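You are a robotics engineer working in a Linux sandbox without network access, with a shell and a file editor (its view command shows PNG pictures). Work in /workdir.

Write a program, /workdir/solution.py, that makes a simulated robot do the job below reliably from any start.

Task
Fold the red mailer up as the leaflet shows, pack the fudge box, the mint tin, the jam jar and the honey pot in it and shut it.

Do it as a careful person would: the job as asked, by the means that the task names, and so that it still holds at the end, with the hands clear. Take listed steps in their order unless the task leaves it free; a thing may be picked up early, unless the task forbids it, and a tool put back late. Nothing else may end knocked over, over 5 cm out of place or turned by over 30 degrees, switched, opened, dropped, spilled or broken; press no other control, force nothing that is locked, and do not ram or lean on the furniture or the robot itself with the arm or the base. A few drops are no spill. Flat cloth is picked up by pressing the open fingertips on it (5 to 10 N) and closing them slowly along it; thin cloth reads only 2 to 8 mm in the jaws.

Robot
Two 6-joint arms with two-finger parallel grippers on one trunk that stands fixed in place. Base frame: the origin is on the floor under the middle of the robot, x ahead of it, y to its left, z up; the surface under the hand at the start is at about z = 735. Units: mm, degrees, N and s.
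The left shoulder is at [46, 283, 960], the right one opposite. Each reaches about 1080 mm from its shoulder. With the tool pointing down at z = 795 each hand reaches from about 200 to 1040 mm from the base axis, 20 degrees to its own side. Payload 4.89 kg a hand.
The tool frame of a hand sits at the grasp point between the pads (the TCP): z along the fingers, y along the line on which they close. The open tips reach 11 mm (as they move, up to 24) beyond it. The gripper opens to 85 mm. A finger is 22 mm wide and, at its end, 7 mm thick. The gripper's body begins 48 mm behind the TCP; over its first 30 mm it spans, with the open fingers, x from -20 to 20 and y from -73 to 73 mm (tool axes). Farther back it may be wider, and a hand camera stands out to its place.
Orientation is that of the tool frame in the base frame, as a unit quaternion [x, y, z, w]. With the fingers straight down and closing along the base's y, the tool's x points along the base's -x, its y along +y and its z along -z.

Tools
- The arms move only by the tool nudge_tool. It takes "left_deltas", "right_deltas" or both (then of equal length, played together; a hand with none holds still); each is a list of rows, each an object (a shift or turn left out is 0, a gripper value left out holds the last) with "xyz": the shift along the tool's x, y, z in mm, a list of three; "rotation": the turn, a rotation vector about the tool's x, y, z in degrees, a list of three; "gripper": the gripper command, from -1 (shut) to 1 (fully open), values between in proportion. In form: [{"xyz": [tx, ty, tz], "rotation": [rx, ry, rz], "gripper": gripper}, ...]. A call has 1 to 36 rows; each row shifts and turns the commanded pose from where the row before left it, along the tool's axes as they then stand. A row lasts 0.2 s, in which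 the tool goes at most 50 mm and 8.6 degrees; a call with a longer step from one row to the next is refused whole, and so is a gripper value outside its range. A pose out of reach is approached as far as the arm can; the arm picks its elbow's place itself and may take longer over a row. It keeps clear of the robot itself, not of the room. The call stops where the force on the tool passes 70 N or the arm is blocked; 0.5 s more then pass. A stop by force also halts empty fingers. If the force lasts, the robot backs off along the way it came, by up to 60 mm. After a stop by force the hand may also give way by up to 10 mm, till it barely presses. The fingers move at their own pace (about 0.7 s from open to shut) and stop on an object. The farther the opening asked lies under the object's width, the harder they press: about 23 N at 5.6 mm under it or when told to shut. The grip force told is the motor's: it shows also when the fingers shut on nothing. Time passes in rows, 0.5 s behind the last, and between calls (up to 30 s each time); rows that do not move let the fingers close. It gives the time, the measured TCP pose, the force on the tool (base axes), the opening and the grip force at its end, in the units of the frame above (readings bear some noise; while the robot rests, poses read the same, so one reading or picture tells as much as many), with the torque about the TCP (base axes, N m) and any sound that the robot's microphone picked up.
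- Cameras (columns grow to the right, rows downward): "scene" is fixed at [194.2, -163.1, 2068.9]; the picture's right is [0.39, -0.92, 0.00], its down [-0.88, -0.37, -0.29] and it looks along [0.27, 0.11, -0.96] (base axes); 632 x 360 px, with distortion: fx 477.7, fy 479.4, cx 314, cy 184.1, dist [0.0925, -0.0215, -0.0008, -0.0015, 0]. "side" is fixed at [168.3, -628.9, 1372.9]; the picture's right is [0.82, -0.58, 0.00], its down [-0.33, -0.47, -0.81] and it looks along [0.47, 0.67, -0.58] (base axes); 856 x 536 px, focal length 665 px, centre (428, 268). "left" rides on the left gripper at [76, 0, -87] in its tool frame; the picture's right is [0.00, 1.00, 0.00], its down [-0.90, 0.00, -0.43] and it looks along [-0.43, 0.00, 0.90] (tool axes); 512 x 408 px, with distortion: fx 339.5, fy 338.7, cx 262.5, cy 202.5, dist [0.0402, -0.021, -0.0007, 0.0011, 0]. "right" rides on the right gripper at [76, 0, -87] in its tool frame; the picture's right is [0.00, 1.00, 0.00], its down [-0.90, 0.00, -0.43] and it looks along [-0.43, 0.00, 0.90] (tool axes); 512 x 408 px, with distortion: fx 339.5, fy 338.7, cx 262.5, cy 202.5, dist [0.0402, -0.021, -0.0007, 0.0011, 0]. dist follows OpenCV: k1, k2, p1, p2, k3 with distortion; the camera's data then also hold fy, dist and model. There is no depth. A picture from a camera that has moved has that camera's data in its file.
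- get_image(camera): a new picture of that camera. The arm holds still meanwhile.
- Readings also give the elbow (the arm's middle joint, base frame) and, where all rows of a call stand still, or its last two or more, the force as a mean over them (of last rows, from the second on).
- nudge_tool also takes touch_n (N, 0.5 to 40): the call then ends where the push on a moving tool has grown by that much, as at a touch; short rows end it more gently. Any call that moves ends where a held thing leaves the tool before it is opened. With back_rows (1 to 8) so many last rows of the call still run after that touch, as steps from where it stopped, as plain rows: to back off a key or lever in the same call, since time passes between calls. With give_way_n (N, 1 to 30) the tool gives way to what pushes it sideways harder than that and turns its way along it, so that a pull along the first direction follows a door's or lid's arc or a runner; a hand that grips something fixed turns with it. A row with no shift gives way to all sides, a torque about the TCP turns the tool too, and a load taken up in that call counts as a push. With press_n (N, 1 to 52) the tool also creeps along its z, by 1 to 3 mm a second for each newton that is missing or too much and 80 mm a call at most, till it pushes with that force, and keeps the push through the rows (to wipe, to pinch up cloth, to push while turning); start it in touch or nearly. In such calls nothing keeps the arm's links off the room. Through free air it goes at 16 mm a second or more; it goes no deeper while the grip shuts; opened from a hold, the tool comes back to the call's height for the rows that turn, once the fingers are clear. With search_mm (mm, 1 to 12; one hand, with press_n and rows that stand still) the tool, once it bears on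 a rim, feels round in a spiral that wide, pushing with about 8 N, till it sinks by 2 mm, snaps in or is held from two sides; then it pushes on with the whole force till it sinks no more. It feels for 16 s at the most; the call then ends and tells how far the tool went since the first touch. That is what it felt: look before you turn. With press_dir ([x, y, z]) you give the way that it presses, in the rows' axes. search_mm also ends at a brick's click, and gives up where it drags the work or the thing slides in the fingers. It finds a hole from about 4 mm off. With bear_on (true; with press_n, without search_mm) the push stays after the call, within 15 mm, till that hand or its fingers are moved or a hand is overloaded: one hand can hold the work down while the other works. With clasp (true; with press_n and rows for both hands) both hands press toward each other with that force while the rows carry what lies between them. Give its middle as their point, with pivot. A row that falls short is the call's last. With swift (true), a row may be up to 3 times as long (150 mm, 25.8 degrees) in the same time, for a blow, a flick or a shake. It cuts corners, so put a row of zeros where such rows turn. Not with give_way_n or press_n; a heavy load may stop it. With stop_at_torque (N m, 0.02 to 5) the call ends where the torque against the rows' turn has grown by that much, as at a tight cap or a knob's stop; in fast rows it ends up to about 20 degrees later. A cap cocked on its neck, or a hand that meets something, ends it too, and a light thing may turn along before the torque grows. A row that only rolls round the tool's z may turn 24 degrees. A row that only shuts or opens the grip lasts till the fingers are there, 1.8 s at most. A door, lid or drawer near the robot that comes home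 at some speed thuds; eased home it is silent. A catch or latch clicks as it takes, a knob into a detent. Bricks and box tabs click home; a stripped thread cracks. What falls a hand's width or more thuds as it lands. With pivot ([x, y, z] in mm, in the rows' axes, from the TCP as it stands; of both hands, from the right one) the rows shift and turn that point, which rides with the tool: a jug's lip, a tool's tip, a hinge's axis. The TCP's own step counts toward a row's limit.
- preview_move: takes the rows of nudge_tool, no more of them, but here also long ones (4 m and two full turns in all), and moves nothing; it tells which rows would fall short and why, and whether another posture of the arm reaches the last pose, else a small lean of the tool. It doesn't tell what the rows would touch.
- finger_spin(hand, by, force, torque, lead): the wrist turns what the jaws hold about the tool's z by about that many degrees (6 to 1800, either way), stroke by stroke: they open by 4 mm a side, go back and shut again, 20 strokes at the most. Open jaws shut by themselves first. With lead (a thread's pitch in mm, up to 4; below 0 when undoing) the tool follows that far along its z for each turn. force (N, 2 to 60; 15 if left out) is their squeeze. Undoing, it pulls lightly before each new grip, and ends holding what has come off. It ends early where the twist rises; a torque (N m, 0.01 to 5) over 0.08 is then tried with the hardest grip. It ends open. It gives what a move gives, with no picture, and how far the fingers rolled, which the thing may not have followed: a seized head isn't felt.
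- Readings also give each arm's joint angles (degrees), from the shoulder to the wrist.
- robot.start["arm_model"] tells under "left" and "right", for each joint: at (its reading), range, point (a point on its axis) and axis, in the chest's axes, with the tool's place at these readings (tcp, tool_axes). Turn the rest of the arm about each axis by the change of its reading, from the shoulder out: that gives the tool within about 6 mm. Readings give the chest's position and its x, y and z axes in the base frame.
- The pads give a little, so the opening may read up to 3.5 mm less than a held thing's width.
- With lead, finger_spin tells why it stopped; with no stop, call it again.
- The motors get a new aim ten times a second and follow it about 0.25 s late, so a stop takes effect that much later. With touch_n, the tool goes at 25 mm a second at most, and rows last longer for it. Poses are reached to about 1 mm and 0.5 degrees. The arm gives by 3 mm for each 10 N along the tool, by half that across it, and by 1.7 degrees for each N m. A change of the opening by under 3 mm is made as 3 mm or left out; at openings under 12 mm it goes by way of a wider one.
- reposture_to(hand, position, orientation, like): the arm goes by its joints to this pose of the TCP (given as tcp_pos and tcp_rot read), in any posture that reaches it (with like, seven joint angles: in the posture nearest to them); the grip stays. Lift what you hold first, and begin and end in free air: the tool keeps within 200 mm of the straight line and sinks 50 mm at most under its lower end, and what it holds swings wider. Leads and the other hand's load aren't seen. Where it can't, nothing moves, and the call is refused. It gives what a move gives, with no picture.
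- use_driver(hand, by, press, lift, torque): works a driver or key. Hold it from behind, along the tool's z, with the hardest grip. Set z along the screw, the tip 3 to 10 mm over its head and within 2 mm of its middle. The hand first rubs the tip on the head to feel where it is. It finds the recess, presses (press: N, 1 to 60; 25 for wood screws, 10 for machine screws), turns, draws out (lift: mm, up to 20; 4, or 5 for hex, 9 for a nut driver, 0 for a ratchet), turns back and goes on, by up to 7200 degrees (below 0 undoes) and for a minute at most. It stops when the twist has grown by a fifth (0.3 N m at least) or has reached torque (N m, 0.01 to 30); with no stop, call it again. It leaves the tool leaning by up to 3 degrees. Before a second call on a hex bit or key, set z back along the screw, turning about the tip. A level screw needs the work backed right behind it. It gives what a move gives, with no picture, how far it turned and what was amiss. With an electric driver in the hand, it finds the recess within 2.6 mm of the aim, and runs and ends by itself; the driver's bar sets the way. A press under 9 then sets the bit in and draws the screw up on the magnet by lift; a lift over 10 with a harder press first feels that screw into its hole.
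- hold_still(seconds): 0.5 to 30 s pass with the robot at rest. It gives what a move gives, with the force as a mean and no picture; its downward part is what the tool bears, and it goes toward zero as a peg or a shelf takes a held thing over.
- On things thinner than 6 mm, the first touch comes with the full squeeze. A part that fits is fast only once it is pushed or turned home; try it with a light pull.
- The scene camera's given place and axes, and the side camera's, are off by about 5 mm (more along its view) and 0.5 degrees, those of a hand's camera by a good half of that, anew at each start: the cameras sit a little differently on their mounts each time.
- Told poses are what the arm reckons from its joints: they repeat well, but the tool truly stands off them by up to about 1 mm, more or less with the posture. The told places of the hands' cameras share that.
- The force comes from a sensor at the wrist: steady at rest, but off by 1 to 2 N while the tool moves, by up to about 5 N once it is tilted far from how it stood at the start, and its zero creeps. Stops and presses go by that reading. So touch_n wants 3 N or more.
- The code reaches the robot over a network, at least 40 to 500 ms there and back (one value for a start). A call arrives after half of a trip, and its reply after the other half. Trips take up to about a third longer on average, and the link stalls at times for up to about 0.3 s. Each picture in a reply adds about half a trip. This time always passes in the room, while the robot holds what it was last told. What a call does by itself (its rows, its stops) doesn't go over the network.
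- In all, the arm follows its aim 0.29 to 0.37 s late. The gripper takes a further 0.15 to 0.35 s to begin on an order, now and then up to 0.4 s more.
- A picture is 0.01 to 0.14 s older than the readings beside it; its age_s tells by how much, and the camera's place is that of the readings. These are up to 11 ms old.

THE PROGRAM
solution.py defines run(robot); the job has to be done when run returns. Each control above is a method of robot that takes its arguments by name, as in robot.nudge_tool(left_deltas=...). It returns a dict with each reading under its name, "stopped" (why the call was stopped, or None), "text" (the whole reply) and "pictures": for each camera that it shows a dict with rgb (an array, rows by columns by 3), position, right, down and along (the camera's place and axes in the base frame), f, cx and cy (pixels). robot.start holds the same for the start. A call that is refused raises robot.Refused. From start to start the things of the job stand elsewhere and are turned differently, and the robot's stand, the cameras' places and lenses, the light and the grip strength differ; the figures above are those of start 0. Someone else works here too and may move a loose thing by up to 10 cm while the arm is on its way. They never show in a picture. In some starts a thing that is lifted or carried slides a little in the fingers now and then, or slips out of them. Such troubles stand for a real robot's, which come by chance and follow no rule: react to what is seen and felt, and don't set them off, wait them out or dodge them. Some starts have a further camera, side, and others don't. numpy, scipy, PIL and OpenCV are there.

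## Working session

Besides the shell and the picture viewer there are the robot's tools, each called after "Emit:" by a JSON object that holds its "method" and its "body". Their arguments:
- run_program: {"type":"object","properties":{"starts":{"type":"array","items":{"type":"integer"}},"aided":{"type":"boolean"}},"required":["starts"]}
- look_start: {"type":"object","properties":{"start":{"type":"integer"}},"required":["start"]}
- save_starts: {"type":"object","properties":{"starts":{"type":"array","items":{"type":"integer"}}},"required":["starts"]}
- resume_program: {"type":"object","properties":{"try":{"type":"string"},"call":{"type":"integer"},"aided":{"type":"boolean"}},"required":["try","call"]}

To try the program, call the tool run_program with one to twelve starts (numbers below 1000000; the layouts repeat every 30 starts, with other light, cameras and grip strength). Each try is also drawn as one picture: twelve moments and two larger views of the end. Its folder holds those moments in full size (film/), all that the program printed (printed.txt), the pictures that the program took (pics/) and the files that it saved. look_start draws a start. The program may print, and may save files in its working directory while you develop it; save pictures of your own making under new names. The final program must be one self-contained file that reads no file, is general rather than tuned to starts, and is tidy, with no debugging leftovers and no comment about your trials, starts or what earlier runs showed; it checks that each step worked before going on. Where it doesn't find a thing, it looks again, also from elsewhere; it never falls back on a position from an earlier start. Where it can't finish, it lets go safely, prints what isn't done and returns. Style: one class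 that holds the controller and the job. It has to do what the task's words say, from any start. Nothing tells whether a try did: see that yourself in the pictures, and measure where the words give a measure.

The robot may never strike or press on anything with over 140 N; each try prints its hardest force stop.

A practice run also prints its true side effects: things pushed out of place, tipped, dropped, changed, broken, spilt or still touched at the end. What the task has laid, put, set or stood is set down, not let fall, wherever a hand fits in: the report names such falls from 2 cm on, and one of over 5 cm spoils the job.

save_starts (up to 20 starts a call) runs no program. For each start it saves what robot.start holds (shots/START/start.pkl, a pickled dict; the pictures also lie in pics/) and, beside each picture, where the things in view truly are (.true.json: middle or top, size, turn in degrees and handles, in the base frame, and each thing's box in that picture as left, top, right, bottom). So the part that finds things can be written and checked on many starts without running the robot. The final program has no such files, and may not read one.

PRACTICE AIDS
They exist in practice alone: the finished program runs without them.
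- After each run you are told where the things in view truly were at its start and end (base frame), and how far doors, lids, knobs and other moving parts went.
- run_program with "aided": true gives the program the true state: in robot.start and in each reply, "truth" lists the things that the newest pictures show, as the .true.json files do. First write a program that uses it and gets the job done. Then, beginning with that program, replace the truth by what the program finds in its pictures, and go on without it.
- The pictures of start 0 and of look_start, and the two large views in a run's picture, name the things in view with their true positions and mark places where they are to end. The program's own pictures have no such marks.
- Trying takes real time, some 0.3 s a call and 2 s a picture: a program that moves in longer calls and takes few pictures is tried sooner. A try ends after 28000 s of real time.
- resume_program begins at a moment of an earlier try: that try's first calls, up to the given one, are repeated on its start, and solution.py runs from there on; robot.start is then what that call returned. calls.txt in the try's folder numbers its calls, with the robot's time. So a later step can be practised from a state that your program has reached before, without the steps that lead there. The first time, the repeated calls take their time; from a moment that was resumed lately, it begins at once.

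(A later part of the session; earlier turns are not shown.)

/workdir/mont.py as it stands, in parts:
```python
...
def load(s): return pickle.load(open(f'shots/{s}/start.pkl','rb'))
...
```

View /workdir/v0.png

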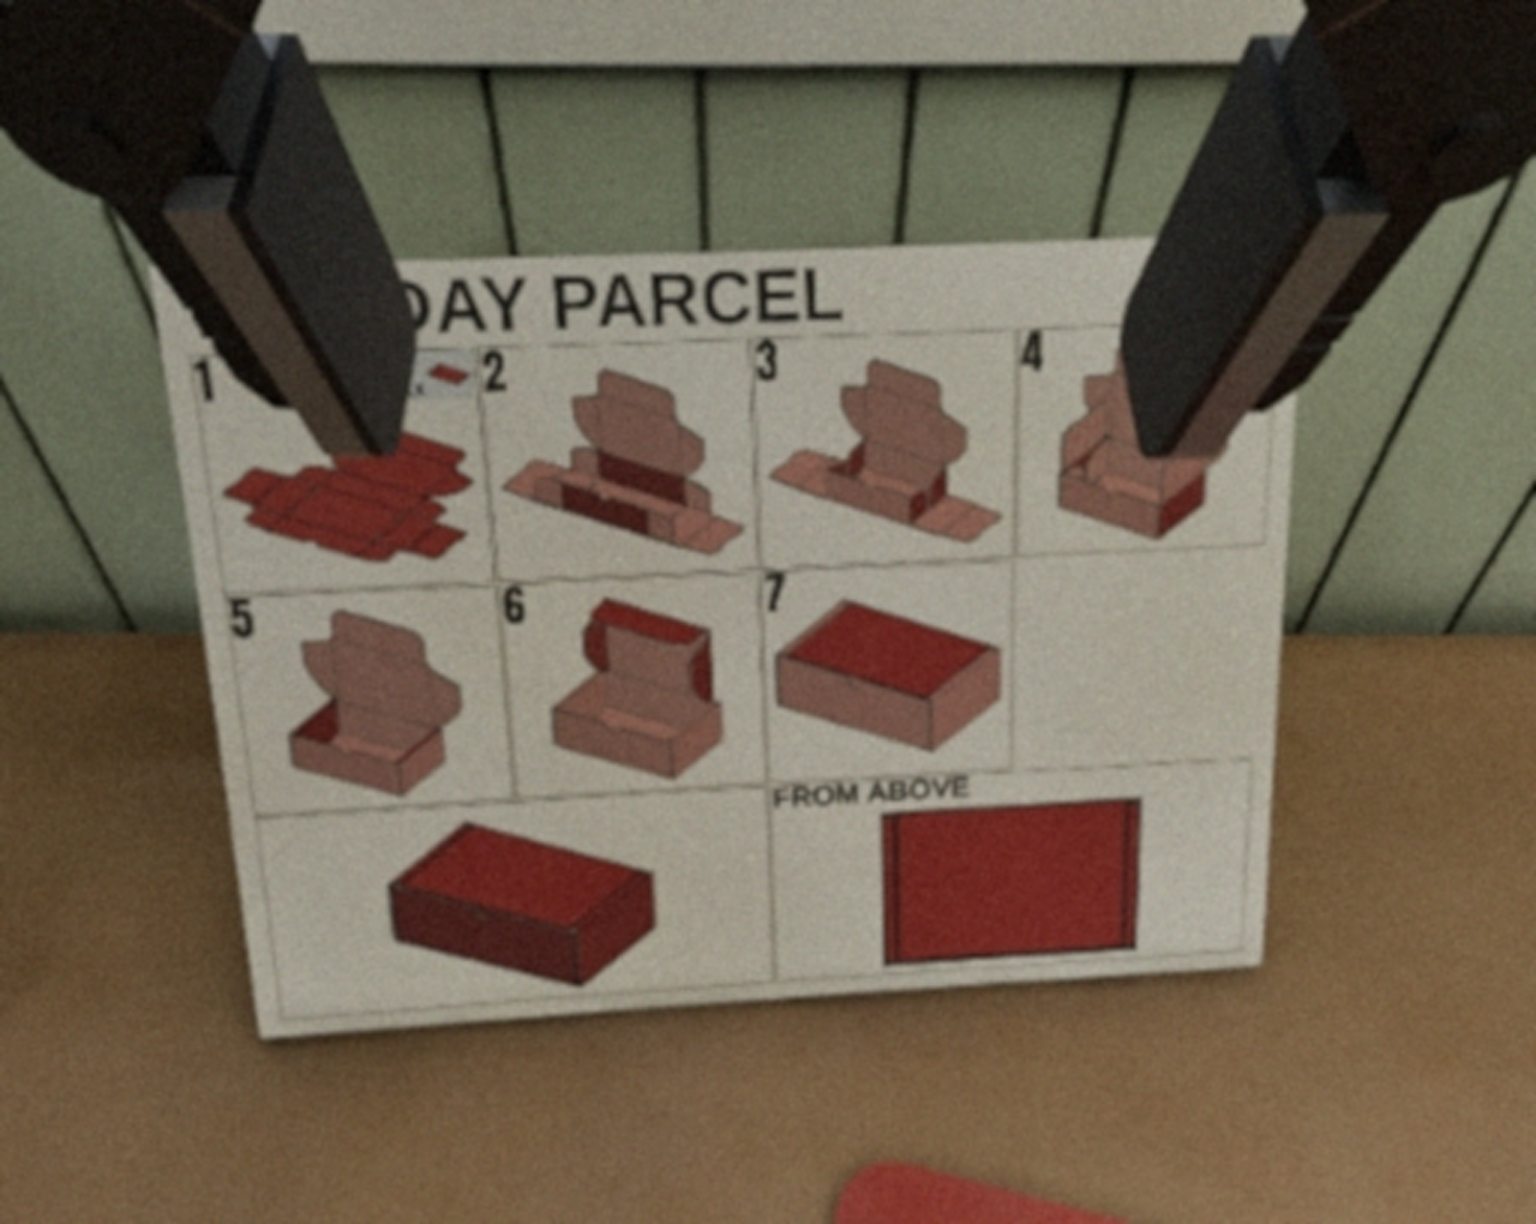

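View /workdir/v1.png

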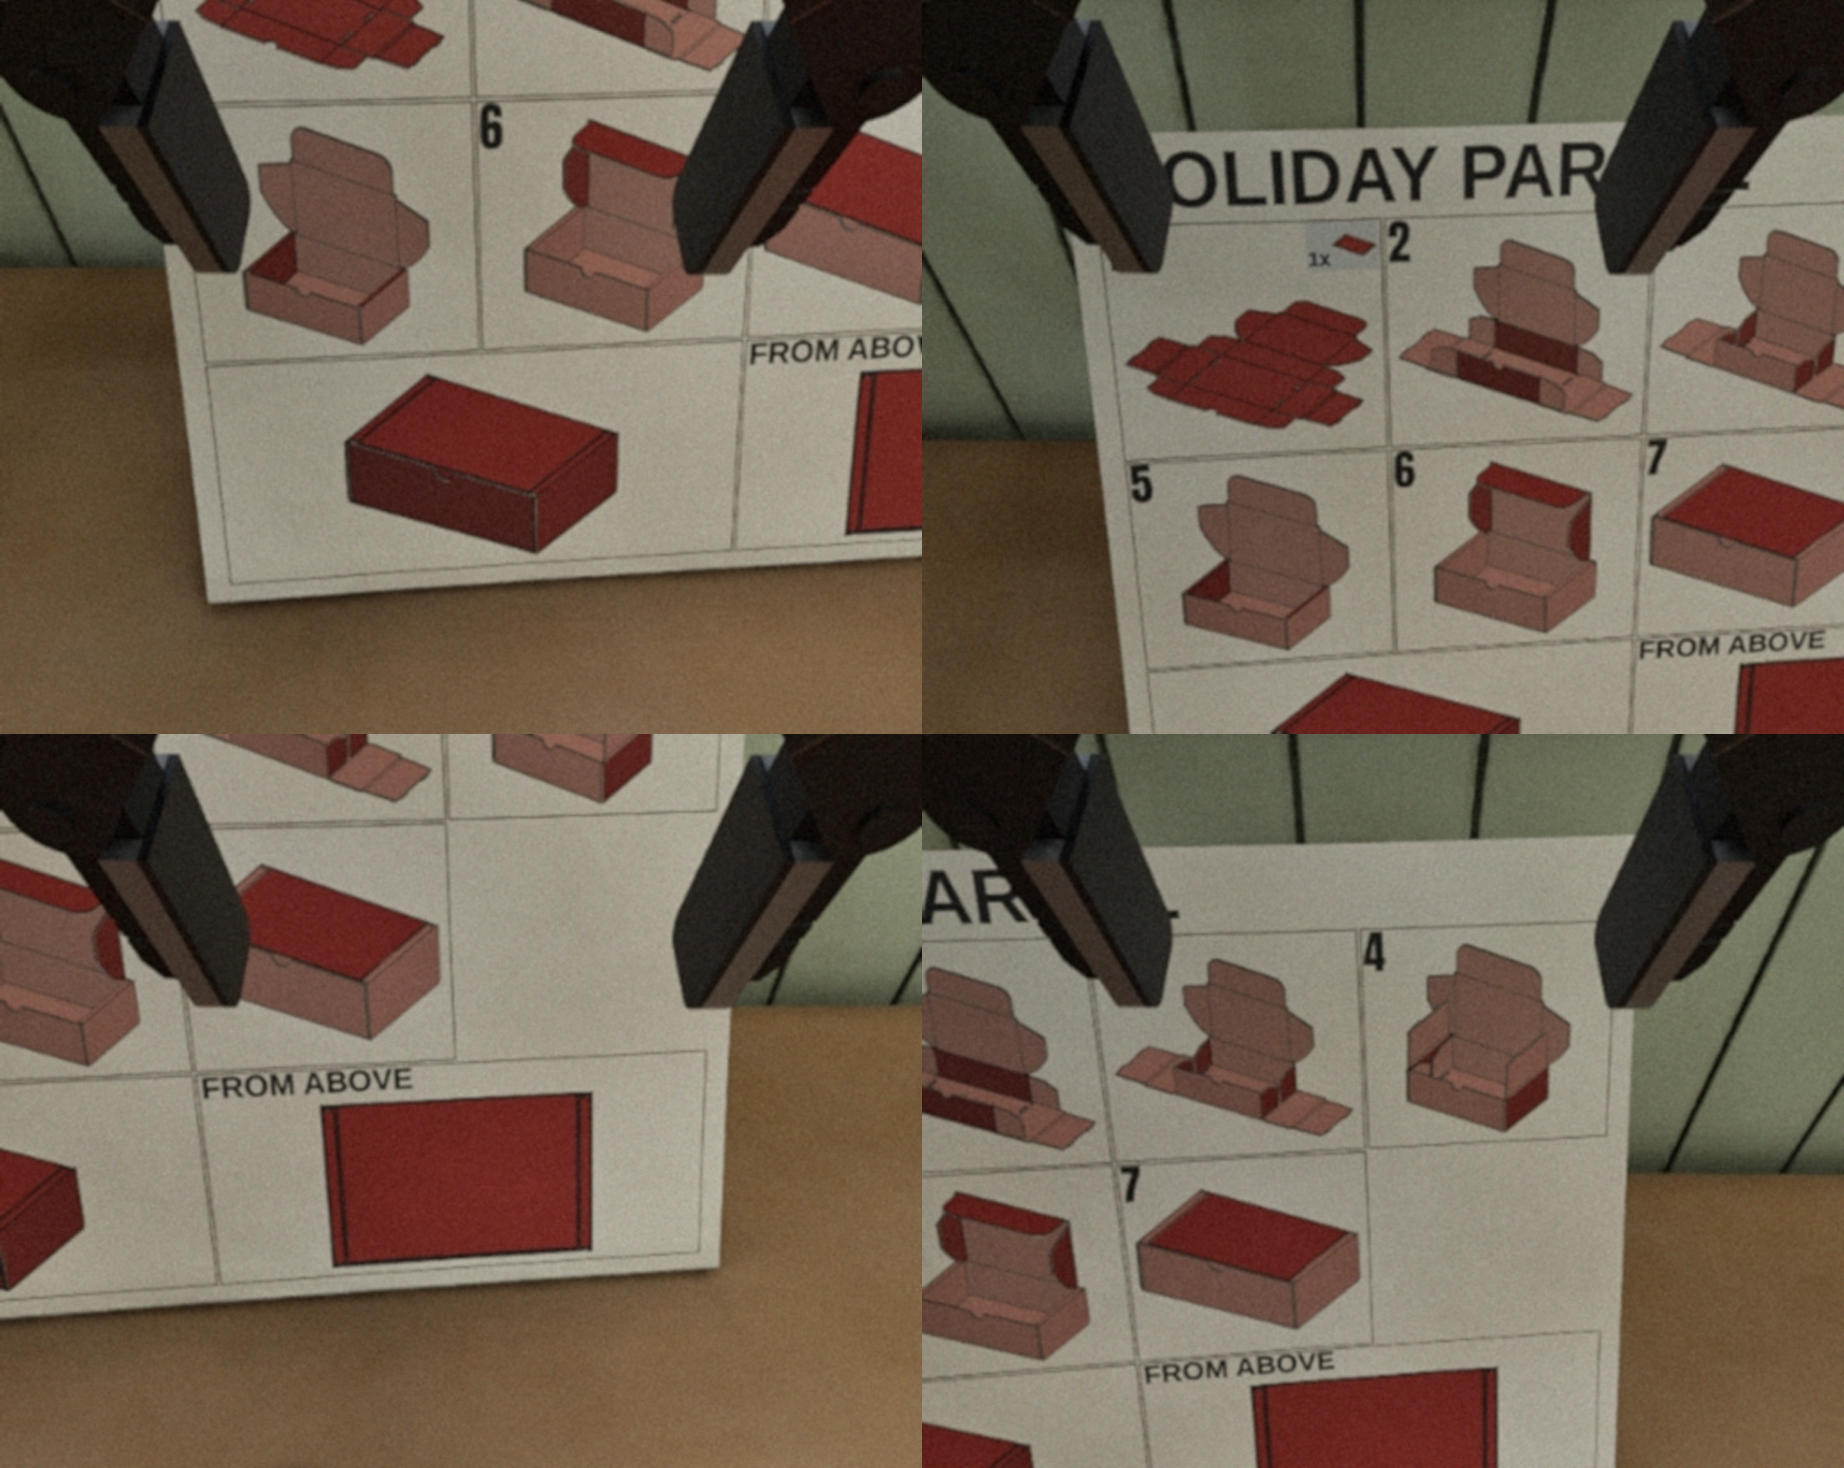

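```bash
cd /workdir; cat > dev/util.py <<'E'
import cv2,glob,json,numpy as np,pickle
def loadpic(f):
    d=json.load(open(f[:-4]+'.json')); d={k:(np.array(v) if isinstance(v,list) else v) for k,v in d.items()}
    d['rgb']=cv2.imread(f)[:,:,::-1].copy(); return d
def project(pic,P):
    Q=np.asarray(P,float)-pic['position']
    z=Q@pic['along']; x=(Q@pic['right'])/z; y=(Q@pic['down'])/z
    k1,k2,p1,p2,k3=pic.get('dist',np.zeros(5))
    r2=x*x+y*y; r2c=np.minimum(r2,1.5); g=1+k1*r2c+k2*r2c**2+k3*r2c**3
    xd=x*g+2*p1*x*y+p2*(r2+2*x*x); yd=y*g+p1*(r2+2*y*y)+2*p2*x*y
    uv=np.stack([pic['f']*xd+pic['cx'],pic.get('fy',pic['f'])*yd+pic['cy']],-1)
    uv[z<1]=-1e4
    return uv
def rect(pic,c,yaw,xr,yr,res,z=738):
    a=np.radians(yaw); xs=np.arange(xr[0],xr[1],res); ys=np.arange(yr[1],yr[0],-res)
    X,Y=np.meshgrid(xs,ys)
    P=np.stack([c[0]+X*np.cos(a)-Y*np.sin(a),c[1]+X*np.sin(a)+Y*np.cos(a),np.full_like(X,z)],-1)
    uv=project(pic,P).astype(np.float32)
    return cv2.remap(pic['rgb'],uv[...,0],uv[...,1],cv2.INTER_CUBIC),uv
E
python3 - <<'E'
import sys; sys.path.insert(0,'dev')
from util import *
fs=sorted(glob.glob('runs/003_start25/pics/*left.png'))[7:]
acc=0;W=0
for f in fs:
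    p=loadpic(f); im,uv=rect(p,[426.3,-86.5],-103.8,(-250,250),(-140,320),1/3)
    w=np.clip(1-np.abs(uv[...,0]-256)/256,0,1)*np.clip(np.minimum(uv[...,1]/100,(408-uv[...,1])/100),0,1)
    w*=~((uv[...,1]>245)&(np.abs(uv[...,0]-262)>100))
    w=w**4
    acc=acc+im*w[...,None]; W=W+w
im=np.clip(acc/(W[...,None]+1e-12)*1.3,0,255).astype(np.uint8)[:,:,::-1].copy()
cv2.imwrite('mosaic_clean.png',im)
for x in range(-240,250,20):
    cv2.line(im,((x+250)*3,0),((x+250)*3,12),(255,255,255),1); cv2.putText(im,str(x),((x+250)*3-15,25),0,0.4,(255,255,255))
for y in range(-140,320,20):
    cv2.line(im,(0,(320-y)*3),(12,(320-y)*3),(255,255,255),1); cv2.putText(im,str(y),(14,(320-y)*3+4),0,0.4,(255,255,255))
cv2.imwrite('v0.png',im)
E
```

```text
(no output)
```

View /workdir/v0.png

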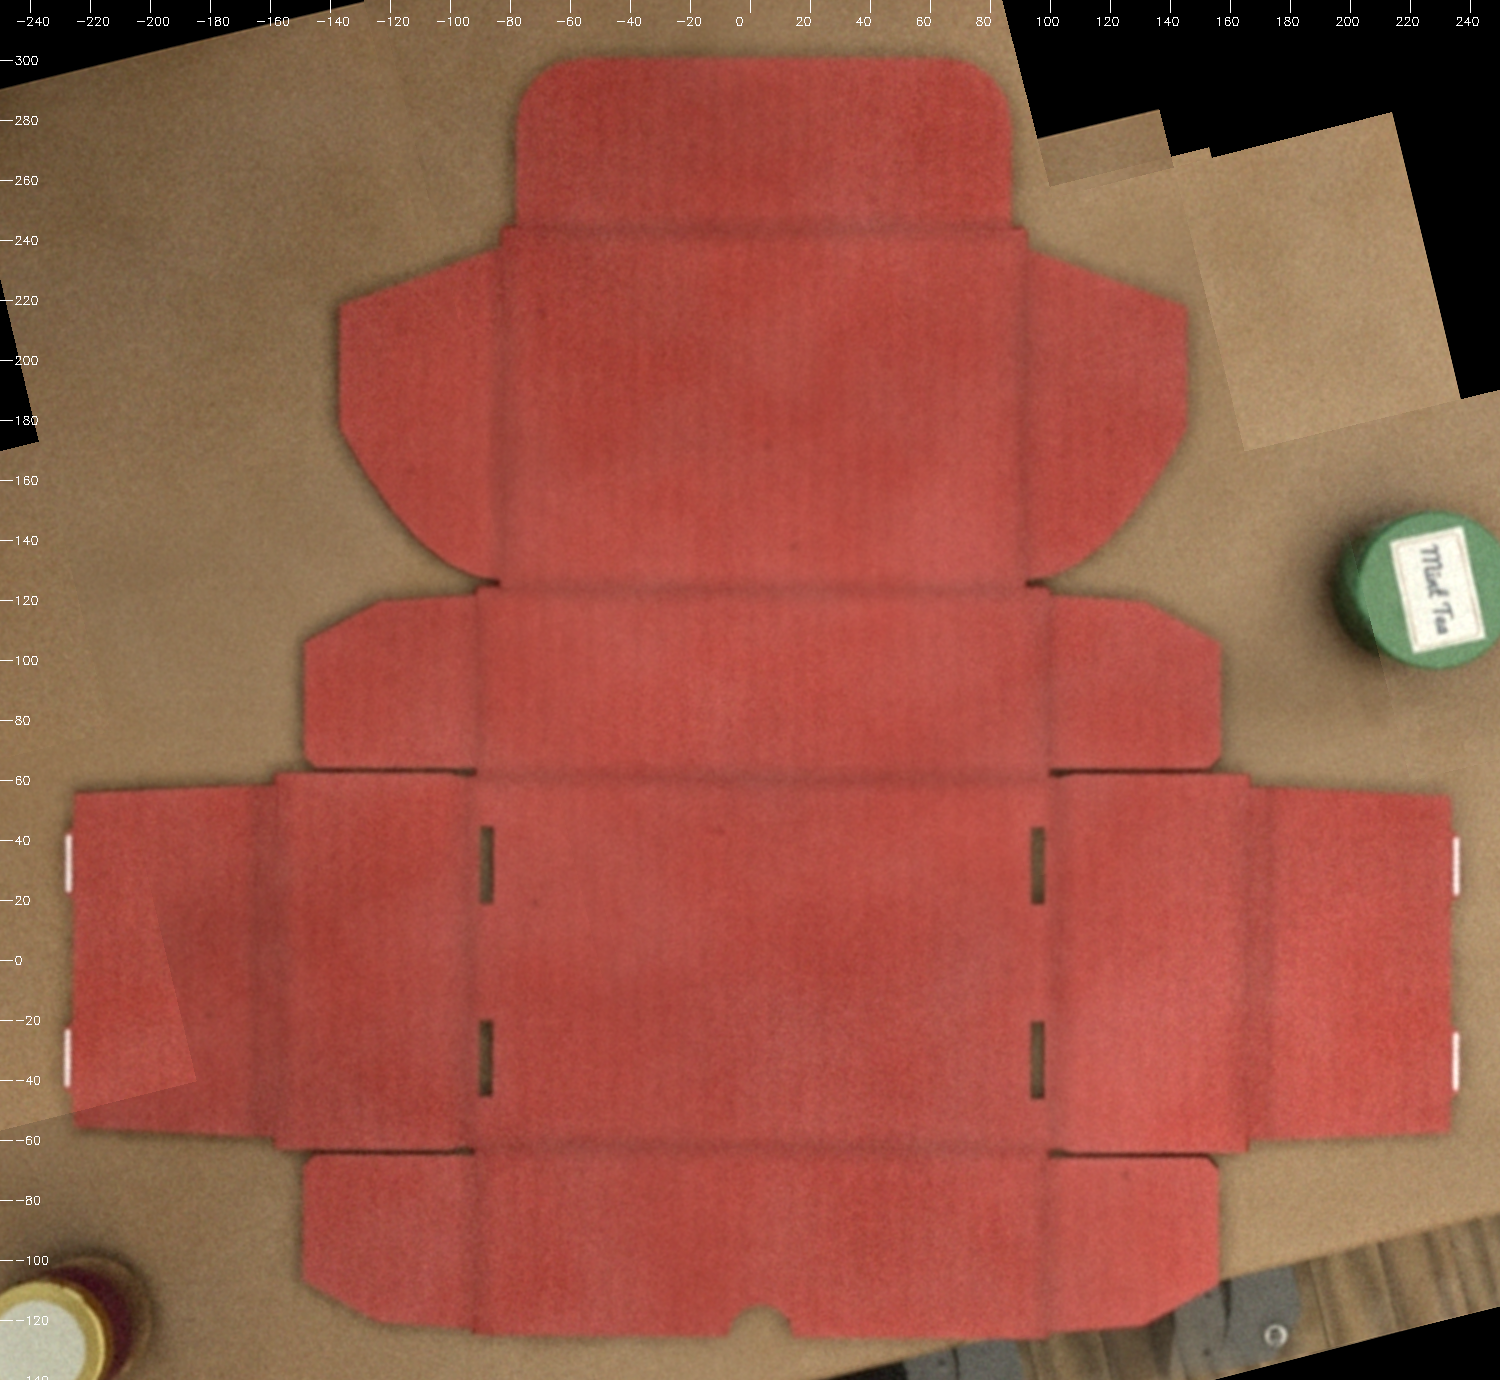

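```bash
cd /workdir; cat > dev/lib.py <<'E'
import numpy as np, cv2, pickle, json
from scipy.spatial.transform import Rotation as Rot
np.set_printoptions(suppress=True,precision=1,linewidth=200)
H=('left','right')
def unit(v): v=np.asarray(v,float); return v/np.linalg.norm(v)
def rot(axis,deg): return Rot.from_rotvec(unit(axis)*np.radians(deg)).as_matrix()
def frame(z,x):
    z=unit(z); x=np.asarray(x,float); x=unit(x-z*(x@z)); return np.column_stack([x,np.cross(z,x),z])
def tipz(w):
    s=np.clip((w/2-5.5)/57.5,-1,1); return 11+57.5*np.sqrt(1-s*s)-44
class C:
    def __init__(s,robot):
        s.robot=robot; s.r=dict(robot.start); s.cmd={h:s.meas(h) for h in H}; s.things={}
        for t in robot.start.get('truth',[]): s.things[t['name']]=t
        s.setM()
    def setM(s):
        m=s.things.get('red mailer')
        if m: s.Mp=np.array([m['centre'][0],m['centre'][1],735.]); s.MR=rot([0,0,1],m['yaw'])
    def W(s,p): return s.Mp+s.MR@np.asarray(p,float)
    def L(s,p): return s.MR.T@(np.asarray(p,float)-s.Mp)
    def meas(s,h): return np.array(s.r[h+'_tcp_pos'],float), Rot.from_quat(s.r[h+'_tcp_rot']).as_matrix()
    def F(s,h): return np.array(s.r[h+'_contact_force'],float)
    def rows(s,paths,step=40,turn=8):
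        cur={h:s.cmd[h] for h in paths}; out={h:[] for h in paths}; poses={h:[] for h in paths}
        for k in range(max(len(p) for p in paths.values())):
            n=1; tg={}
            for h,pa in paths.items():
                w=pa[min(k,len(pa)-1)]; p,R=w[0],w[1]; g=w[2] if len(w)>2 else None
                rv=Rot.from_matrix(cur[h][1].T@R).as_rotvec(); tg[h]=(np.asarray(p,float)-cur[h][0],rv,g)
                n=max(n,int(np.ceil(np.linalg.norm(tg[h][0])/step-1e-6)),int(np.ceil(np.degrees(np.linalg.norm(rv))/turn-1e-6)))
            for h,(d,rv,g) in tg.items():
                for i in range(n):
                    p,R=cur[h]; row=dict(xyz=[float(v) for v in R.T@d/n],rotation=[float(v) for v in np.degrees(rv)/n])
                    if g is not None: row['gripper']=float(np.clip(g/42.5-1,-1,1))
                    cur[h]=(p+d/n,R@Rot.from_rotvec(rv/n).as_matrix()); out[h].append(row); poses[h].append(cur[h])
        return out,poses
    def move(s,step=40,turn=8,opts={},quiet=False,**paths):
        out,poses=s.rows(paths,step,turn); n=len(next(iter(out.values())))
        for i in range(0,n,36):
            r=s.robot.nudge_tool(**{h+'_deltas':v[i:i+36] for h,v in out.items()},**opts); s.r.update(r)
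            for h in paths: s.cmd[h]=poses[h][min(n,i+36)-1]
            if not quiet:
                for h in paths: print(f"t{r['t']} {h[0]} at",s.L(s.meas(h)[0]),'err',s.meas(h)[0]-s.cmd[h][0],'F',s.MR.T@s.F(h),'w',r[h+'_grip_width'],r['stopped'] or '',s.extra(r))
            if r['stopped'] or 'press_n' in opts:
                for h in paths: s.cmd[h]=s.meas(h)
                if r['stopped']: return r
        return r
    def extra(s,r):
        return ' | '.join(l for l in r['text'].split('\n') if not l.startswith(('left_','right_','t:','chest')))
    def truth(s,cams=('scene','side','left','right'),label=''):
        seen={}
        for c in cams:
            r=s.robot.get_image(camera=c)
            for t in r.get('truth',[]): s.things[t['name']]=t; seen[t['name']]=t
        m=seen.get('red mailer',{})
        print(label,'TRUTH',m.get('centre'),m.get('yaw'),m.get('tilt'),{n[11:]:t['now'] for n,t in sorted(seen.items()) if 'now' in t and abs(t['now'])>0.4})
        return seen
    def tip(s,p,R,w=0,off=(0,0,0)):
        "TCP pose in world for the fingertip point (tool offset off from the tip centre) at mailer-frame point p"
        Rw=s.MR@R; return (s.W(p)-Rw@(np.array([0,0,tipz(w)])+off),Rw,w)
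E
cat > solution.py <<'E'
import sys; sys.path.insert(0,'/workdir/dev')
from lib import *
def run(robot):
    c=C(robot); print(c.Mp)
    print(robot.preview_move(left_deltas=[dict(xyz=[0,0,10]),dict(xyz=[2000,0,10])]))
    RL=frame([0.5,0,-0.866],[0,-1,0])
    c.move(left=[c.tip([-20,0,60],RL)])
    r=c.move(left=[c.tip([-20,0,20],RL)])
    r=c.move(left=[c.tip([-20,0,-5],RL)],step=2,opts=dict(touch_n=3))
    print(r['text']); print([k for k in r])
    r=c.move(left=[c.cmd['left']]*3)
    p,R=c.cmd['left']
    for k in range(3):
        p=p-[0,0,1.5]; c.move(left=[(p,R)]*3)
    for k in range(2): c.move(left=[(p,R)]*3)
    RR=frame([0,0,-1],[0,-1,0])
    c.move(right=[c.tip([250,0,60],RR),c.tip([250,0,12],RR)])
    c.move(right=[c.tip([250,0,-5],RR)],step=1,opts=dict(touch_n=3))
    c.move(right=[c.cmd['right']]*3)
    c.truth()
    c.move(right=[c.tip([250,0,1.0],RR)]*2)
    for x in (243,241,239,238,237,236): c.move(right=[c.tip([x,0,1.0],RR)]*2)
    for a in (2,4,8,12,16,20):
        c.move(right=[c.tip([168+68*np.cos(np.radians(a)),0,1.0+66*np.sin(np.radians(a))],RR)]*2)
        c.truth(('side',))
    c.truth()
E
ls /workdir -ld
```

```text
drwxr-xr-x 7 agent agent 4096 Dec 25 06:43 /workdir
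```

Emit:
{"method": "run_program", "body": {"starts": [23], "aided": true}}

```text
start 23: the program crashed; ended at 0 s after 1 calls; force stops 0; side effects: none; picture: runs/004_start23/film.png
truly, at the start (base frame, mm): red mailer middle [612.0, -38.0, 736.0], turned -102.0 degrees; fudge box middle [820.0, -294.0, 746.0], turned 84.0 degrees; red mailer inside top [616.0, -39.0, 738.0], turned -102.0 degrees; mint tin middle [570.0, -405.0, 747.0], turned -159.0 degrees; jam jar middle [611.0, 277.0, 753.0], turned 24.0 degrees; honey pot middle [839.0, 176.0, 753.0], turned 43.0 degrees; red mailer left inner wall middle [653.0, 157.0, 736.0], turned to 0.0 degrees (shut 90.0, open 0.0); red mailer left wall top middle [646.0, 123.0, 736.0], turned to 0.0 degrees (shut 90.0, open 0.0); red mailer left front ear middle [548.0, 101.0, 736.0], turned to -0.0 degrees (shut 90.0, open 0.0); red mailer left outer wall middle [639.0, 89.0, 736.0], turned to 0.0 degrees (shut 90.0, open 0.0); red mailer right inner wall middle [570.0, -233.0, 736.0], turned to 0.0 degrees (shut 90.0, open 0.0); red mailer right wall top middle [577.0, -199.0, 736.0], turned to 0.0 degrees (shut 90.0, open 0.0); red mailer right outer wall middle [584.0, -165.0, 736.0], turned to 0.0 degrees (shut 90.0, open 0.0); red mailer left back ear middle [727.0, 63.0, 736.0], turned to 0.0 degrees (shut 90.0, open 0.0); red mailer right back ear middle [676.0, -177.0, 736.0], turned to 0.0 degrees (shut 90.0, open 0.0); red mailer right front ear middle [496.0, -138.0, 736.0], turned to -0.0 degrees (shut 90.0, open 0.0)
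truly, at the end (base frame, mm): red mailer middle [612.0, -38.0, 736.0], turned -102.0 degrees; fudge box middle [820.0, -294.0, 746.0], turned 84.0 degrees; red mailer inside top [616.0, -39.0, 738.0], turned -102.0 degrees; mint tin middle [570.0, -405.0, 747.0], turned -159.0 degrees; jam jar middle [611.0, 277.0, 753.0], turned 24.0 degrees; honey pot middle [839.0, 176.0, 753.0], turned 43.0 degrees; red mailer left inner wall middle [653.0, 157.0, 736.0], turned to 0.0 degrees (shut 90.0, open 0.0); red mailer left wall top middle [646.0, 123.0, 736.0], turned to 0.0 degrees (shut 90.0, open 0.0); red mailer left front ear middle [548.0, 101.0, 736.0], turned to -0.0 degrees (shut 90.0, open 0.0); red mailer left outer wall middle [639.0, 89.0, 736.0], turned to 0.0 degrees (shut 90.0, open 0.0); red mailer right inner wall middle [570.0, -233.0, 736.0], turned to 0.0 degrees (shut 90.0, open 0.0); red mailer right wall top middle [577.0, -199.0, 736.0], turned to 0.0 degrees (shut 90.0, open 0.0); red mailer right outer wall middle [584.0, -165.0, 736.0], turned to 0.0 degrees (shut 90.0, open 0.0); red mailer left back ear middle [727.0, 63.0, 736.0], turned to 0.0 degrees (shut 90.0, open 0.0); red mailer right back ear middle [676.0, -177.0, 736.0], turned to 0.0 degrees (shut 90.0, open 0.0); red mailer right front ear middle [496.0, -138.0, 736.0], turned to -0.0 degrees (shut 90.0, open 0.0)
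truly, parts that move: red mailer left inner wall turns from 90 (shut) to 0 (open) degrees: 0 at the start, 0 to 0 on the way, 0 at the end; red mailer left wall top turns from 90 (shut) to 0 (open) degrees: 0 at the start, 0 to 0 on the way, 0 at the end; red mailer left front ear turns from 90 (shut) to 0 (open) degrees: -0 at the start, -0 to -0 on the way, -0 at the end; red mailer left outer wall turns from 90 (shut) to 0 (open) degrees: 0 at the start, 0 to 0 on the way, 0 at the end; red mailer right inner wall turns from 90 (shut) to 0 (open) degrees: 0 at the start, 0 to 0 on the way, 0 at the end; red mailer right wall top turns from 90 (shut) to 0 (open) degrees: 0 at the start, 0 to 0 on the way, 0 at the end; red mailer right outer wall turns from 90 (shut) to 0 (open) degrees: 0 at the start, 0 to 0 on the way, 0 at the end; red mailer left back ear turns from 90 (shut) to 0 (open) degrees: 0 at the start, 0 to 0 on the way, 0 at the end
[612. -38. 735.]
Traceback (most recent call last):
  File "solution.py", line 5, in run
    print(robot.preview_move(left_deltas=[dict(xyz=[0,0,10]),dict(xyz=[2000,0,10])]))
          ~~~~~~~~~~~~~~~~~~^^^^^^^^^^^^^^^^^^^^^^^^^^^^^^^^^^^^^^^^^^^^^^^^^^^^^^^^
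Refused: 2000 is not a number from -1500 to 1500
```

```bash
cd /workdir; sed -i 's/\[2000,0,10\]/[-1000,0,10]/' solution.py
```

```text
(no output)
```

Emit:
{"method": "run_program", "body": {"starts": [23], "aided": true}}

```text
start 23: the program ran to its end; ended at 39 s after 40 calls; force stops 0; side effects: gift box is still touched; picture: runs/005_start23/film.png
truly, at the start (base frame, mm): red mailer middle [612.0, -38.0, 736.0], turned -102.0 degrees; fudge box middle [820.0, -294.0, 746.0], turned 84.0 degrees; red mailer inside top [616.0, -39.0, 738.0], turned -102.0 degrees; mint tin middle [570.0, -405.0, 747.0], turned -159.0 degrees; jam jar middle [611.0, 277.0, 753.0], turned 24.0 degrees; honey pot middle [839.0, 176.0, 753.0], turned 43.0 degrees; red mailer left inner wall middle [653.0, 157.0, 736.0], turned to 0.0 degrees (shut 90.0, open 0.0); red mailer left wall top middle [646.0, 123.0, 736.0], turned to 0.0 degrees (shut 90.0, open 0.0); red mailer left front ear middle [548.0, 101.0, 736.0], turned to -0.0 degrees (shut 90.0, open 0.0); red mailer left outer wall middle [639.0, 89.0, 736.0], turned to 0.0 degrees (shut 90.0, open 0.0); red mailer right inner wall middle [570.0, -233.0, 736.0], turned to 0.0 degrees (shut 90.0, open 0.0); red mailer right wall top middle [577.0, -199.0, 736.0], turned to 0.0 degrees (shut 90.0, open 0.0); red mailer right outer wall middle [584.0, -165.0, 736.0], turned to 0.0 degrees (shut 90.0, open 0.0); red mailer left back ear middle [727.0, 63.0, 736.0], turned to 0.0 degrees (shut 90.0, open 0.0); red mailer right back ear middle [676.0, -177.0, 736.0], turned to 0.0 degrees (shut 90.0, open 0.0); red mailer right front ear middle [496.0, -138.0, 736.0], turned to -0.0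 degrees (shut 90.0, open 0.0)
truly, at the end (base frame, mm): red mailer middle [612.0, -38.0, 736.0], turned -102.0 degrees; fudge box middle [820.0, -294.0, 746.0], turned 84.0 degrees; red mailer inside top [616.0, -39.0, 738.0], turned -102.0 degrees; mint tin middle [570.0, -405.0, 747.0], turned -159.0 degrees; jam jar middle [611.0, 277.0, 753.0], turned 24.0 degrees; honey pot middle [839.0, 176.0, 753.0], turned 43.0 degrees; red mailer right inner wall middle [570.0, -233.0, 736.0], turned to -0.0 degrees (shut 90.0, open 0.0); red mailer right wall top middle [577.0, -199.0, 736.0], turned to -0.0 degrees (shut 90.0, open 0.0); red mailer back wall middle [703.0, -57.0, 736.0], turned to 0.0 degrees (shut 90.0, open 0.0); red mailer left outer wall middle [639.0, 89.0, 736.0], turned to 0.0 degrees (shut 90.0, open 0.0); red mailer front wall middle [521.0, -18.0, 736.0], turned to 0.0 degrees (shut 90.0, open 0.0); red mailer right outer wall middle [584.0, -165.0, 736.0], turned to 0.0 degrees (shut 90.0, open 0.0); red mailer left back ear middle [727.0, 63.0, 737.0], turned to 0.0 degrees (shut 90.0, open 0.0); red mailer left front ear middle [548.0, 101.0, 737.0], turned to 0.0 degrees (shut 90.0, open 0.0); red mailer left wall top middle [646.0, 123.0, 737.0], turned to -0.0 degrees (shut 90.0, open 0.0); red mailer right back ear middle [676.0, -177.0, 736.0], turned to 0.0 degrees (shut 90.0, open 0.0)
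truly, parts that move: red mailer left inner wall turns from 90 (shut) to 0 (open) degrees: 0 at the start, 0 to 0 on the way, -0 at the end; red mailer left wall top turns from 90 (shut) to 0 (open) degrees: 0 at the start, 0 to 0 on the way, -0 at the end; red mailer left front ear turns from 90 (shut) to 0 (open) degrees: -0 at the start, -0 to -0 on the way, 0 at the end; red mailer left outer wall turns from 90 (shut) to 0 (open) degrees: 0 at the start, 0 to 0 on the way, 0 at the end; red mailer right inner wall turns from 90 (shut) to 0 (open) degrees: 0 at the start, 0 to 0 on the way, -0 at the end; red mailer right wall top turns from 90 (shut) to 0 (open) degrees: 0 at the start, 0 to 0 on the way, -0 at the end; red mailer right outer wall turns from 90 (shut) to 0 (open) degrees: 0 at the start, 0 to 0 on the way, 0 at the end; red mailer left back ear turns from 90 (shut) to 0 (open) degrees: 0 at the start, 0 to 0 on the way, 0 at the end
60.0, -180.0] | stopped in row 15 (right hand): the force on the tool changed by as much as was asked; the commanded pose now lies on the row's line, as far along as the tool got
t21.3 r at [250.6  -0.2  24.1] err [0. 0. 0.] F [-0.2  0.3  0.1] w 0.0  right joints allow a turn about the tool's z of: [160.0, -180.0]
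 TRUTH [612.0, -38.0, 736.0] -102.0 0 {}
t23.3 r at [249.7  -0.2  24.8] err [-0.1  0.3 -0.4] F [-0.1  0.2 -0.2] w 0.0  right joints allow a turn about the tool's z of: [160.0, -180.0]
t24.4 r at [243.5  -0.2  25.1] err [-0.3 -0.4 -0.1] F [-0.2  0.1 -0.1] w 0.0  right joints allow a turn about the tool's z of: [160.0, -180.0]
t25.6 r at [241.2   0.2  25.3] err [ 0.1 -0.3  0.1] F [-0.1  0.1 -0.3] w 0.0  right joints allow a turn about the tool's z of: [160.0, -180.0]
t26.7 r at [239.1  -0.1  25. ] err [-0.1 -0.1 -0.2] F [-0.5  0.2 -0.2] w 0.0  right joints allow a turn about the tool's z of: [160.0, -180.0]
t27.9 r at [237.9   0.3  25. ] err [ 0.3 -0.  -0.2] F [-0.4  0.1 -0.3] w 0.0  right joints allow a turn about the tool's z of: [160.0, -180.0]
t29.0 r at [237.1   0.3  25.2] err [ 0.3 -0.2 -0. ] F [ 0.2  0.2 -0.2] w 0.0  right joints allow a turn about the tool's z of: [160.0, -190.0]
t30.1 r at [235.9   0.4  25.5] err [0.4 0.  0.3] F [-0.3  0.3 -0.4] w 0.0  right joints allow a turn about the tool's z of: [160.0, -190.0]
t31.3 r at [236.1   0.4  27.1] err [ 0.4 -0.2 -0.4] F [ 0.2  0.5 -0.5] w 0.0  right joints allow a turn about the tool's z of: [160.0, -190.0]
 TRUTH [612.0, -38.0, 736.0] -102.0 0 {}
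t32.6 r at [236.1   0.2  29.3] err [ 0.1 -0.3 -0.5] F [ 0.   0.3 -0.4] w 0.0  right joints allow a turn about the tool's z of: [160.0, -190.0]
 TRUTH [612.0, -38.0, 736.0] -102.0 0 {}
t34.0 r at [234.8   0.5  33.7] err [ 0.6  0.4 -0.7] F [-0.2  0.1 -0.6] w 0.0  right joints allow a turn about the tool's z of: [160.0, -190.0]
 TRUTH [612.0, -38.0, 736.0] -102.0 0 {}
t35.3 r at [233.9  -0.3  39.1] err [-0.1  0.7  0.1] F [-0.   0.1 -0.6] w 0.0  right joints allow a turn about the tool's z of: [160.0, -190.0]
 TRUTH [612.0, -38.0, 736.0] -102.0 0 {}
t36.7 r at [233.   -0.1  43.1] err [ 0.   0.4 -0.3] F [-0.5 -0.  -0.5] w 0.0  right joints allow a turn about the tool's z of: [160.0, -190.0]
 TRUTH [612.0, -38.0, 736.0] -102.0 0 {}
t38.0 r at [231.7   0.2  47.2] err [ 0.2  0.1 -0.6] F [-0.6  0.2 -0.6] w 0.0  right joints allow a turn about the tool's z of: [160.0, -190.0]
 TRUTH [612.0, -38.0, 736.0] -102.0 0 {}
 TRUTH [612.0, -38.0, 736.0] -102.0 0 {}
```

```bash
cd /workdir; head -60 runs/005_start23/printed.txt | cut -c1-330; ls runs/005_start23/pics | tail -8; ls runs/005_start23/film
```

```text
[612. -38. 735.]
{'stopped': None, 'text': 'left hand would fall short: row 2 (row 2: joint 3 at its end (1 is at the shoulder); short by 663.0 mm and 0.0 degrees; no clear posture reaches the last pose from here)', 'left hand would fall short': 'row 2 (row 2: joint 3 at its end (1 is at the shoulder); short by 663.0 mm and 0.0 degrees; no clear
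t2.4 l at [-31.6   0.   80.9] err [-0.1 -0.5 -0.1] F [-0.3  0.5 -0.4] w 0.0  left joints allow a turn about the tool's z of: [180.0, -170.0]
t3.3 l at [-31.7   0.1  41.1] err [ 0.  -0.4  0.1] F [-0.5  0.3 -0.5] w 0.0  left joints allow a turn about the tool's z of: [180.0, -170.0]
t6.2 l at [-31.8   0.2  24.9] err [ 0.1 -0.3  8.9] F [-0.   0.6 -0.4] w 0.0 stopped in row 11 (left hand): the force on the tool changed by as much as was asked; the commanded pose now lies on the row's line, as far along as the tool got left joints allow a turn about the tool's z of: [180.0, -170.0] | stopped in row 11 (left ha
t: 6.2
left_tcp_pos: [618.8, -6.9, 759.9]
left_tcp_rot: [0.102, 0.96, -0.258, -0.028]
left_contact_force: [0.6, -0.1, -0.4]
left_torque: [-0.04, 0.06, -0.08]
left_grip_width: 0.0
left_finger_force: 35.5
left_joint angles: [16.1, 44.0, 0.0, 96.0, 142.3, 59.9, 4.6]
left_elbow: [341.9, 331.0, 1266.1]
right_tcp_pos: [593.3, -324.4, 1004.0]
right_tcp_rot: [0.0, 1.0, 0.0, 0.0]
right_contact_force: [0.2, 0.2, -0.5]
right_torque: [-0.02, 0.02, 0.0]
right_grip_width: 85.2
right_finger_force: 0.1
right_joint angles: [-4.1, 7.7, 0.0, 102.5, 110.2, 90.0, -4.1]
right_elbow: [117.0, -417.0, 1381.1]
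left joints allow a turn about the tool's z of: [180.0, -170.0]
chest position: [-0.0, -0.0, 959.9]
chest axes: [[1.0, 0.0, 0.0], [0.0, 1.0, 0.0], [0.0, 0.0, 1.0]]
stopped in row 11 (left hand): the force on the tool changed by as much as was asked; the commanded pose now lies on the row's line, as far along as the tool got
['stopped', 'text', 't', 'left_tcp_pos', 'left_tcp_rot', 'left_contact_force', 'left_torque', 'left_grip_width', 'left_finger_force', 'left_joint angles', 'left_elbow', 'right_tcp_pos', 'right_tcp_rot', 'right_contact_force', 'right_torque', 'right_grip_width', 'right_finger_force', 'right_joint angles', 'right_elbow', "left joi
t7.5 l at [-31.8   0.2  24.9] err [0. 0. 0.] F [-0.2  0.6 -0.2] w 0.0  left joints allow a turn about the tool's z of: [180.0, -170.0]
t8.9 l at [-31.8   0.2  24.5] err [0.  0.  1.1] F [-0.1 -0.4  2.9] w 0.0  left joints allow a turn about the tool's z of: [180.0, -170.0]
t10.2 l at [-32.1   0.2  23.9] err [0.1 0.2 2. ] F [-0.  -1.2  5. ] w 0.0  left joints allow a turn about the tool's z of: [180.0, -170.0]
t11.5 l at [-32.1   0.2  23.6] err [0.1 0.2 3.2] F [-0.  -1.7  8. ] w 0.0  left joints allow a turn about the tool's z of: [180.0, -170.0]
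t12.9 l at [-32.1   0.2  23.6] err [0.1 0.2 3.2] F [-0.1 -2.1  7.6] w 0.0  left joints allow a turn about the tool's z of: [180.0, -170.0]
t14.2 l at [-32.1   0.2  23.6] err [0.1 0.2 3.2] F [-0.4 -1.6  7.7] w 0.0  left joints allow a turn about the tool's z of: [180.0, -170.0]
t16.4 r at [250.4  -0.   36.6] err [-0.1 -0.4  0.4] F [-0.3 -0.1  0.2] w 0.0  right joints allow a turn about the tool's z of: [160.0, -180.0]
t20.0 r at [250.6  -0.2  24.1] err [-0.3 -0.6  4.9] F [-0.   0.6  0.1] w 0.0 stopped in row 15 (right hand): the force on the tool changed by as much as was asked; the commanded pose now lies on the row's line, as far along as the tool got right joints allow a turn about the tool's z of: [160.0, -180.0] | stopped in row 15 (righ
t21.3 r at [250.6  -0.2  24.1] err [0. 0. 0.] F [-0.2  0.3  0.1] w 0.0  right joints allow a turn about the tool's z of: [160.0, -180.0]
 TRUTH [612.0, -38.0, 736.0] -102.0 0 {}
t23.3 r at [249.7  -0.2  24.8] err [-0.1  0.3 -0.4] F [-0.1  0.2 -0.2] w 0.0  right joints allow a turn about the tool's z of: [160.0, -180.0]
t24.4 r at [243.5  -0.2  25.1] err [-0.3 -0.4 -0.1] F [-0.2  0.1 -0.1] w 0.0  right joints allow a turn about the tool's z of: [160.0, -180.0]
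t25.6 r at [241.2   0.2  25.3] err [ 0.1 -0.3  0.1] F [-0.1  0.1 -0.3] w 0.0  right joints allow a turn about the tool's z of: [160.0, -180.0]
t26.7 r at [239.1  -0.1  25. ] err [-0.1 -0.1 -0.2] F [-0.5  0.2 -0.2] w 0.0  right joints allow a turn about the tool's z of: [160.0, -180.0]
t27.9 r at [237.9   0.3  25. ] err [ 0.3 -0.  -0.2] F [-0.4  0.1 -0.3] w 0.0  right joints allow a turn about the tool's z of: [160.0, -180.0]
t29.0 r at [237.1   0.3  25.2] err [ 0.3 -0.2 -0. ] F [ 0.2  0.2 -0.2] w 0.0  right joints allow a turn about the tool's z of: [160.0, -190.0]
t30.1 r at [235.9   0.4  25.5] err [0.4 0.  0.3] F [-0.3  0.3 -0.4] w 0.0  right joints allow a turn about the tool's z of: [160.0, -190.0]
t31.3 r at [236.1   0.4  27.1] err [ 0.4 -0.2 -0.4] F [ 0.2  0.5 -0.5] w 0.0  right joints allow a turn about the tool's z of: [160.0, -190.0]
 TRUTH [612.0, -38.0, 736.0] -102.0 0 {}
t32.6 r at [236.1   0.2  29.3] err [ 0.1 -0.3 -0.5] F [ 0.   0.3 -0.4] w 0.0  right joints allow a turn about the tool's z of: [160.0, -190.0]
 TRUTH [612.0, -38.0, 736.0] -102.0 0 {}
t34.0 r at [234.8   0.5  33.7] err [ 0.6  0.4 -0.7] F [-0.2  0.1 -0.6] w 0.0  right joints allow a turn about the tool's z of: [160.0, -190.0]
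 TRUTH [612.0, -38.0, 736.0] -102.0 0 {}
t35.3 r at [233.9  -0.3  39.1] err [-0.1  0.7  0.1] F [-0.   0.1 -0.6] w 0.0  right joints allow a turn about the tool's z of: [160.0, -190.0]
 TRUTH [612.0, -38.0, 736.0] -102.0 0 {}
t36.7 r at [233.   -0.1  43.1] err [ 0.   0.4 -0.3] F [-0.5 -0.  -0.5] w 0.0  right joints allow a turn about the tool's z of: [160.0, -190.0]
 TRUTH [612.0, -38.0, 736.0] -102.0 0 {}
t38.0 r at [231.7   0.2  47.2] err [ 0.2  0.1 -0.6] F [-0.6  0.2 -0.6] w 0.0  right joints allow a turn about the tool's z of: [160.0, -190.0]
 TRUTH [612.0, -38.0, 736.0] -102.0 0 {}
 TRUTH [612.0, -38.0, 736.0] -102.0 0 {}
043_scene.json
043_scene.png
044_side.json
044_side.png
045_left.json
045_left.png
046_right.json
046_right.png
00_0s.png
01_6s.png
02_12s.png
03_12s.png
04_20s.png
05_21s.png
06_27s.png
07_33s.png
08_38s.png
09_38s.png
10_38s.png
11_39s.png
```

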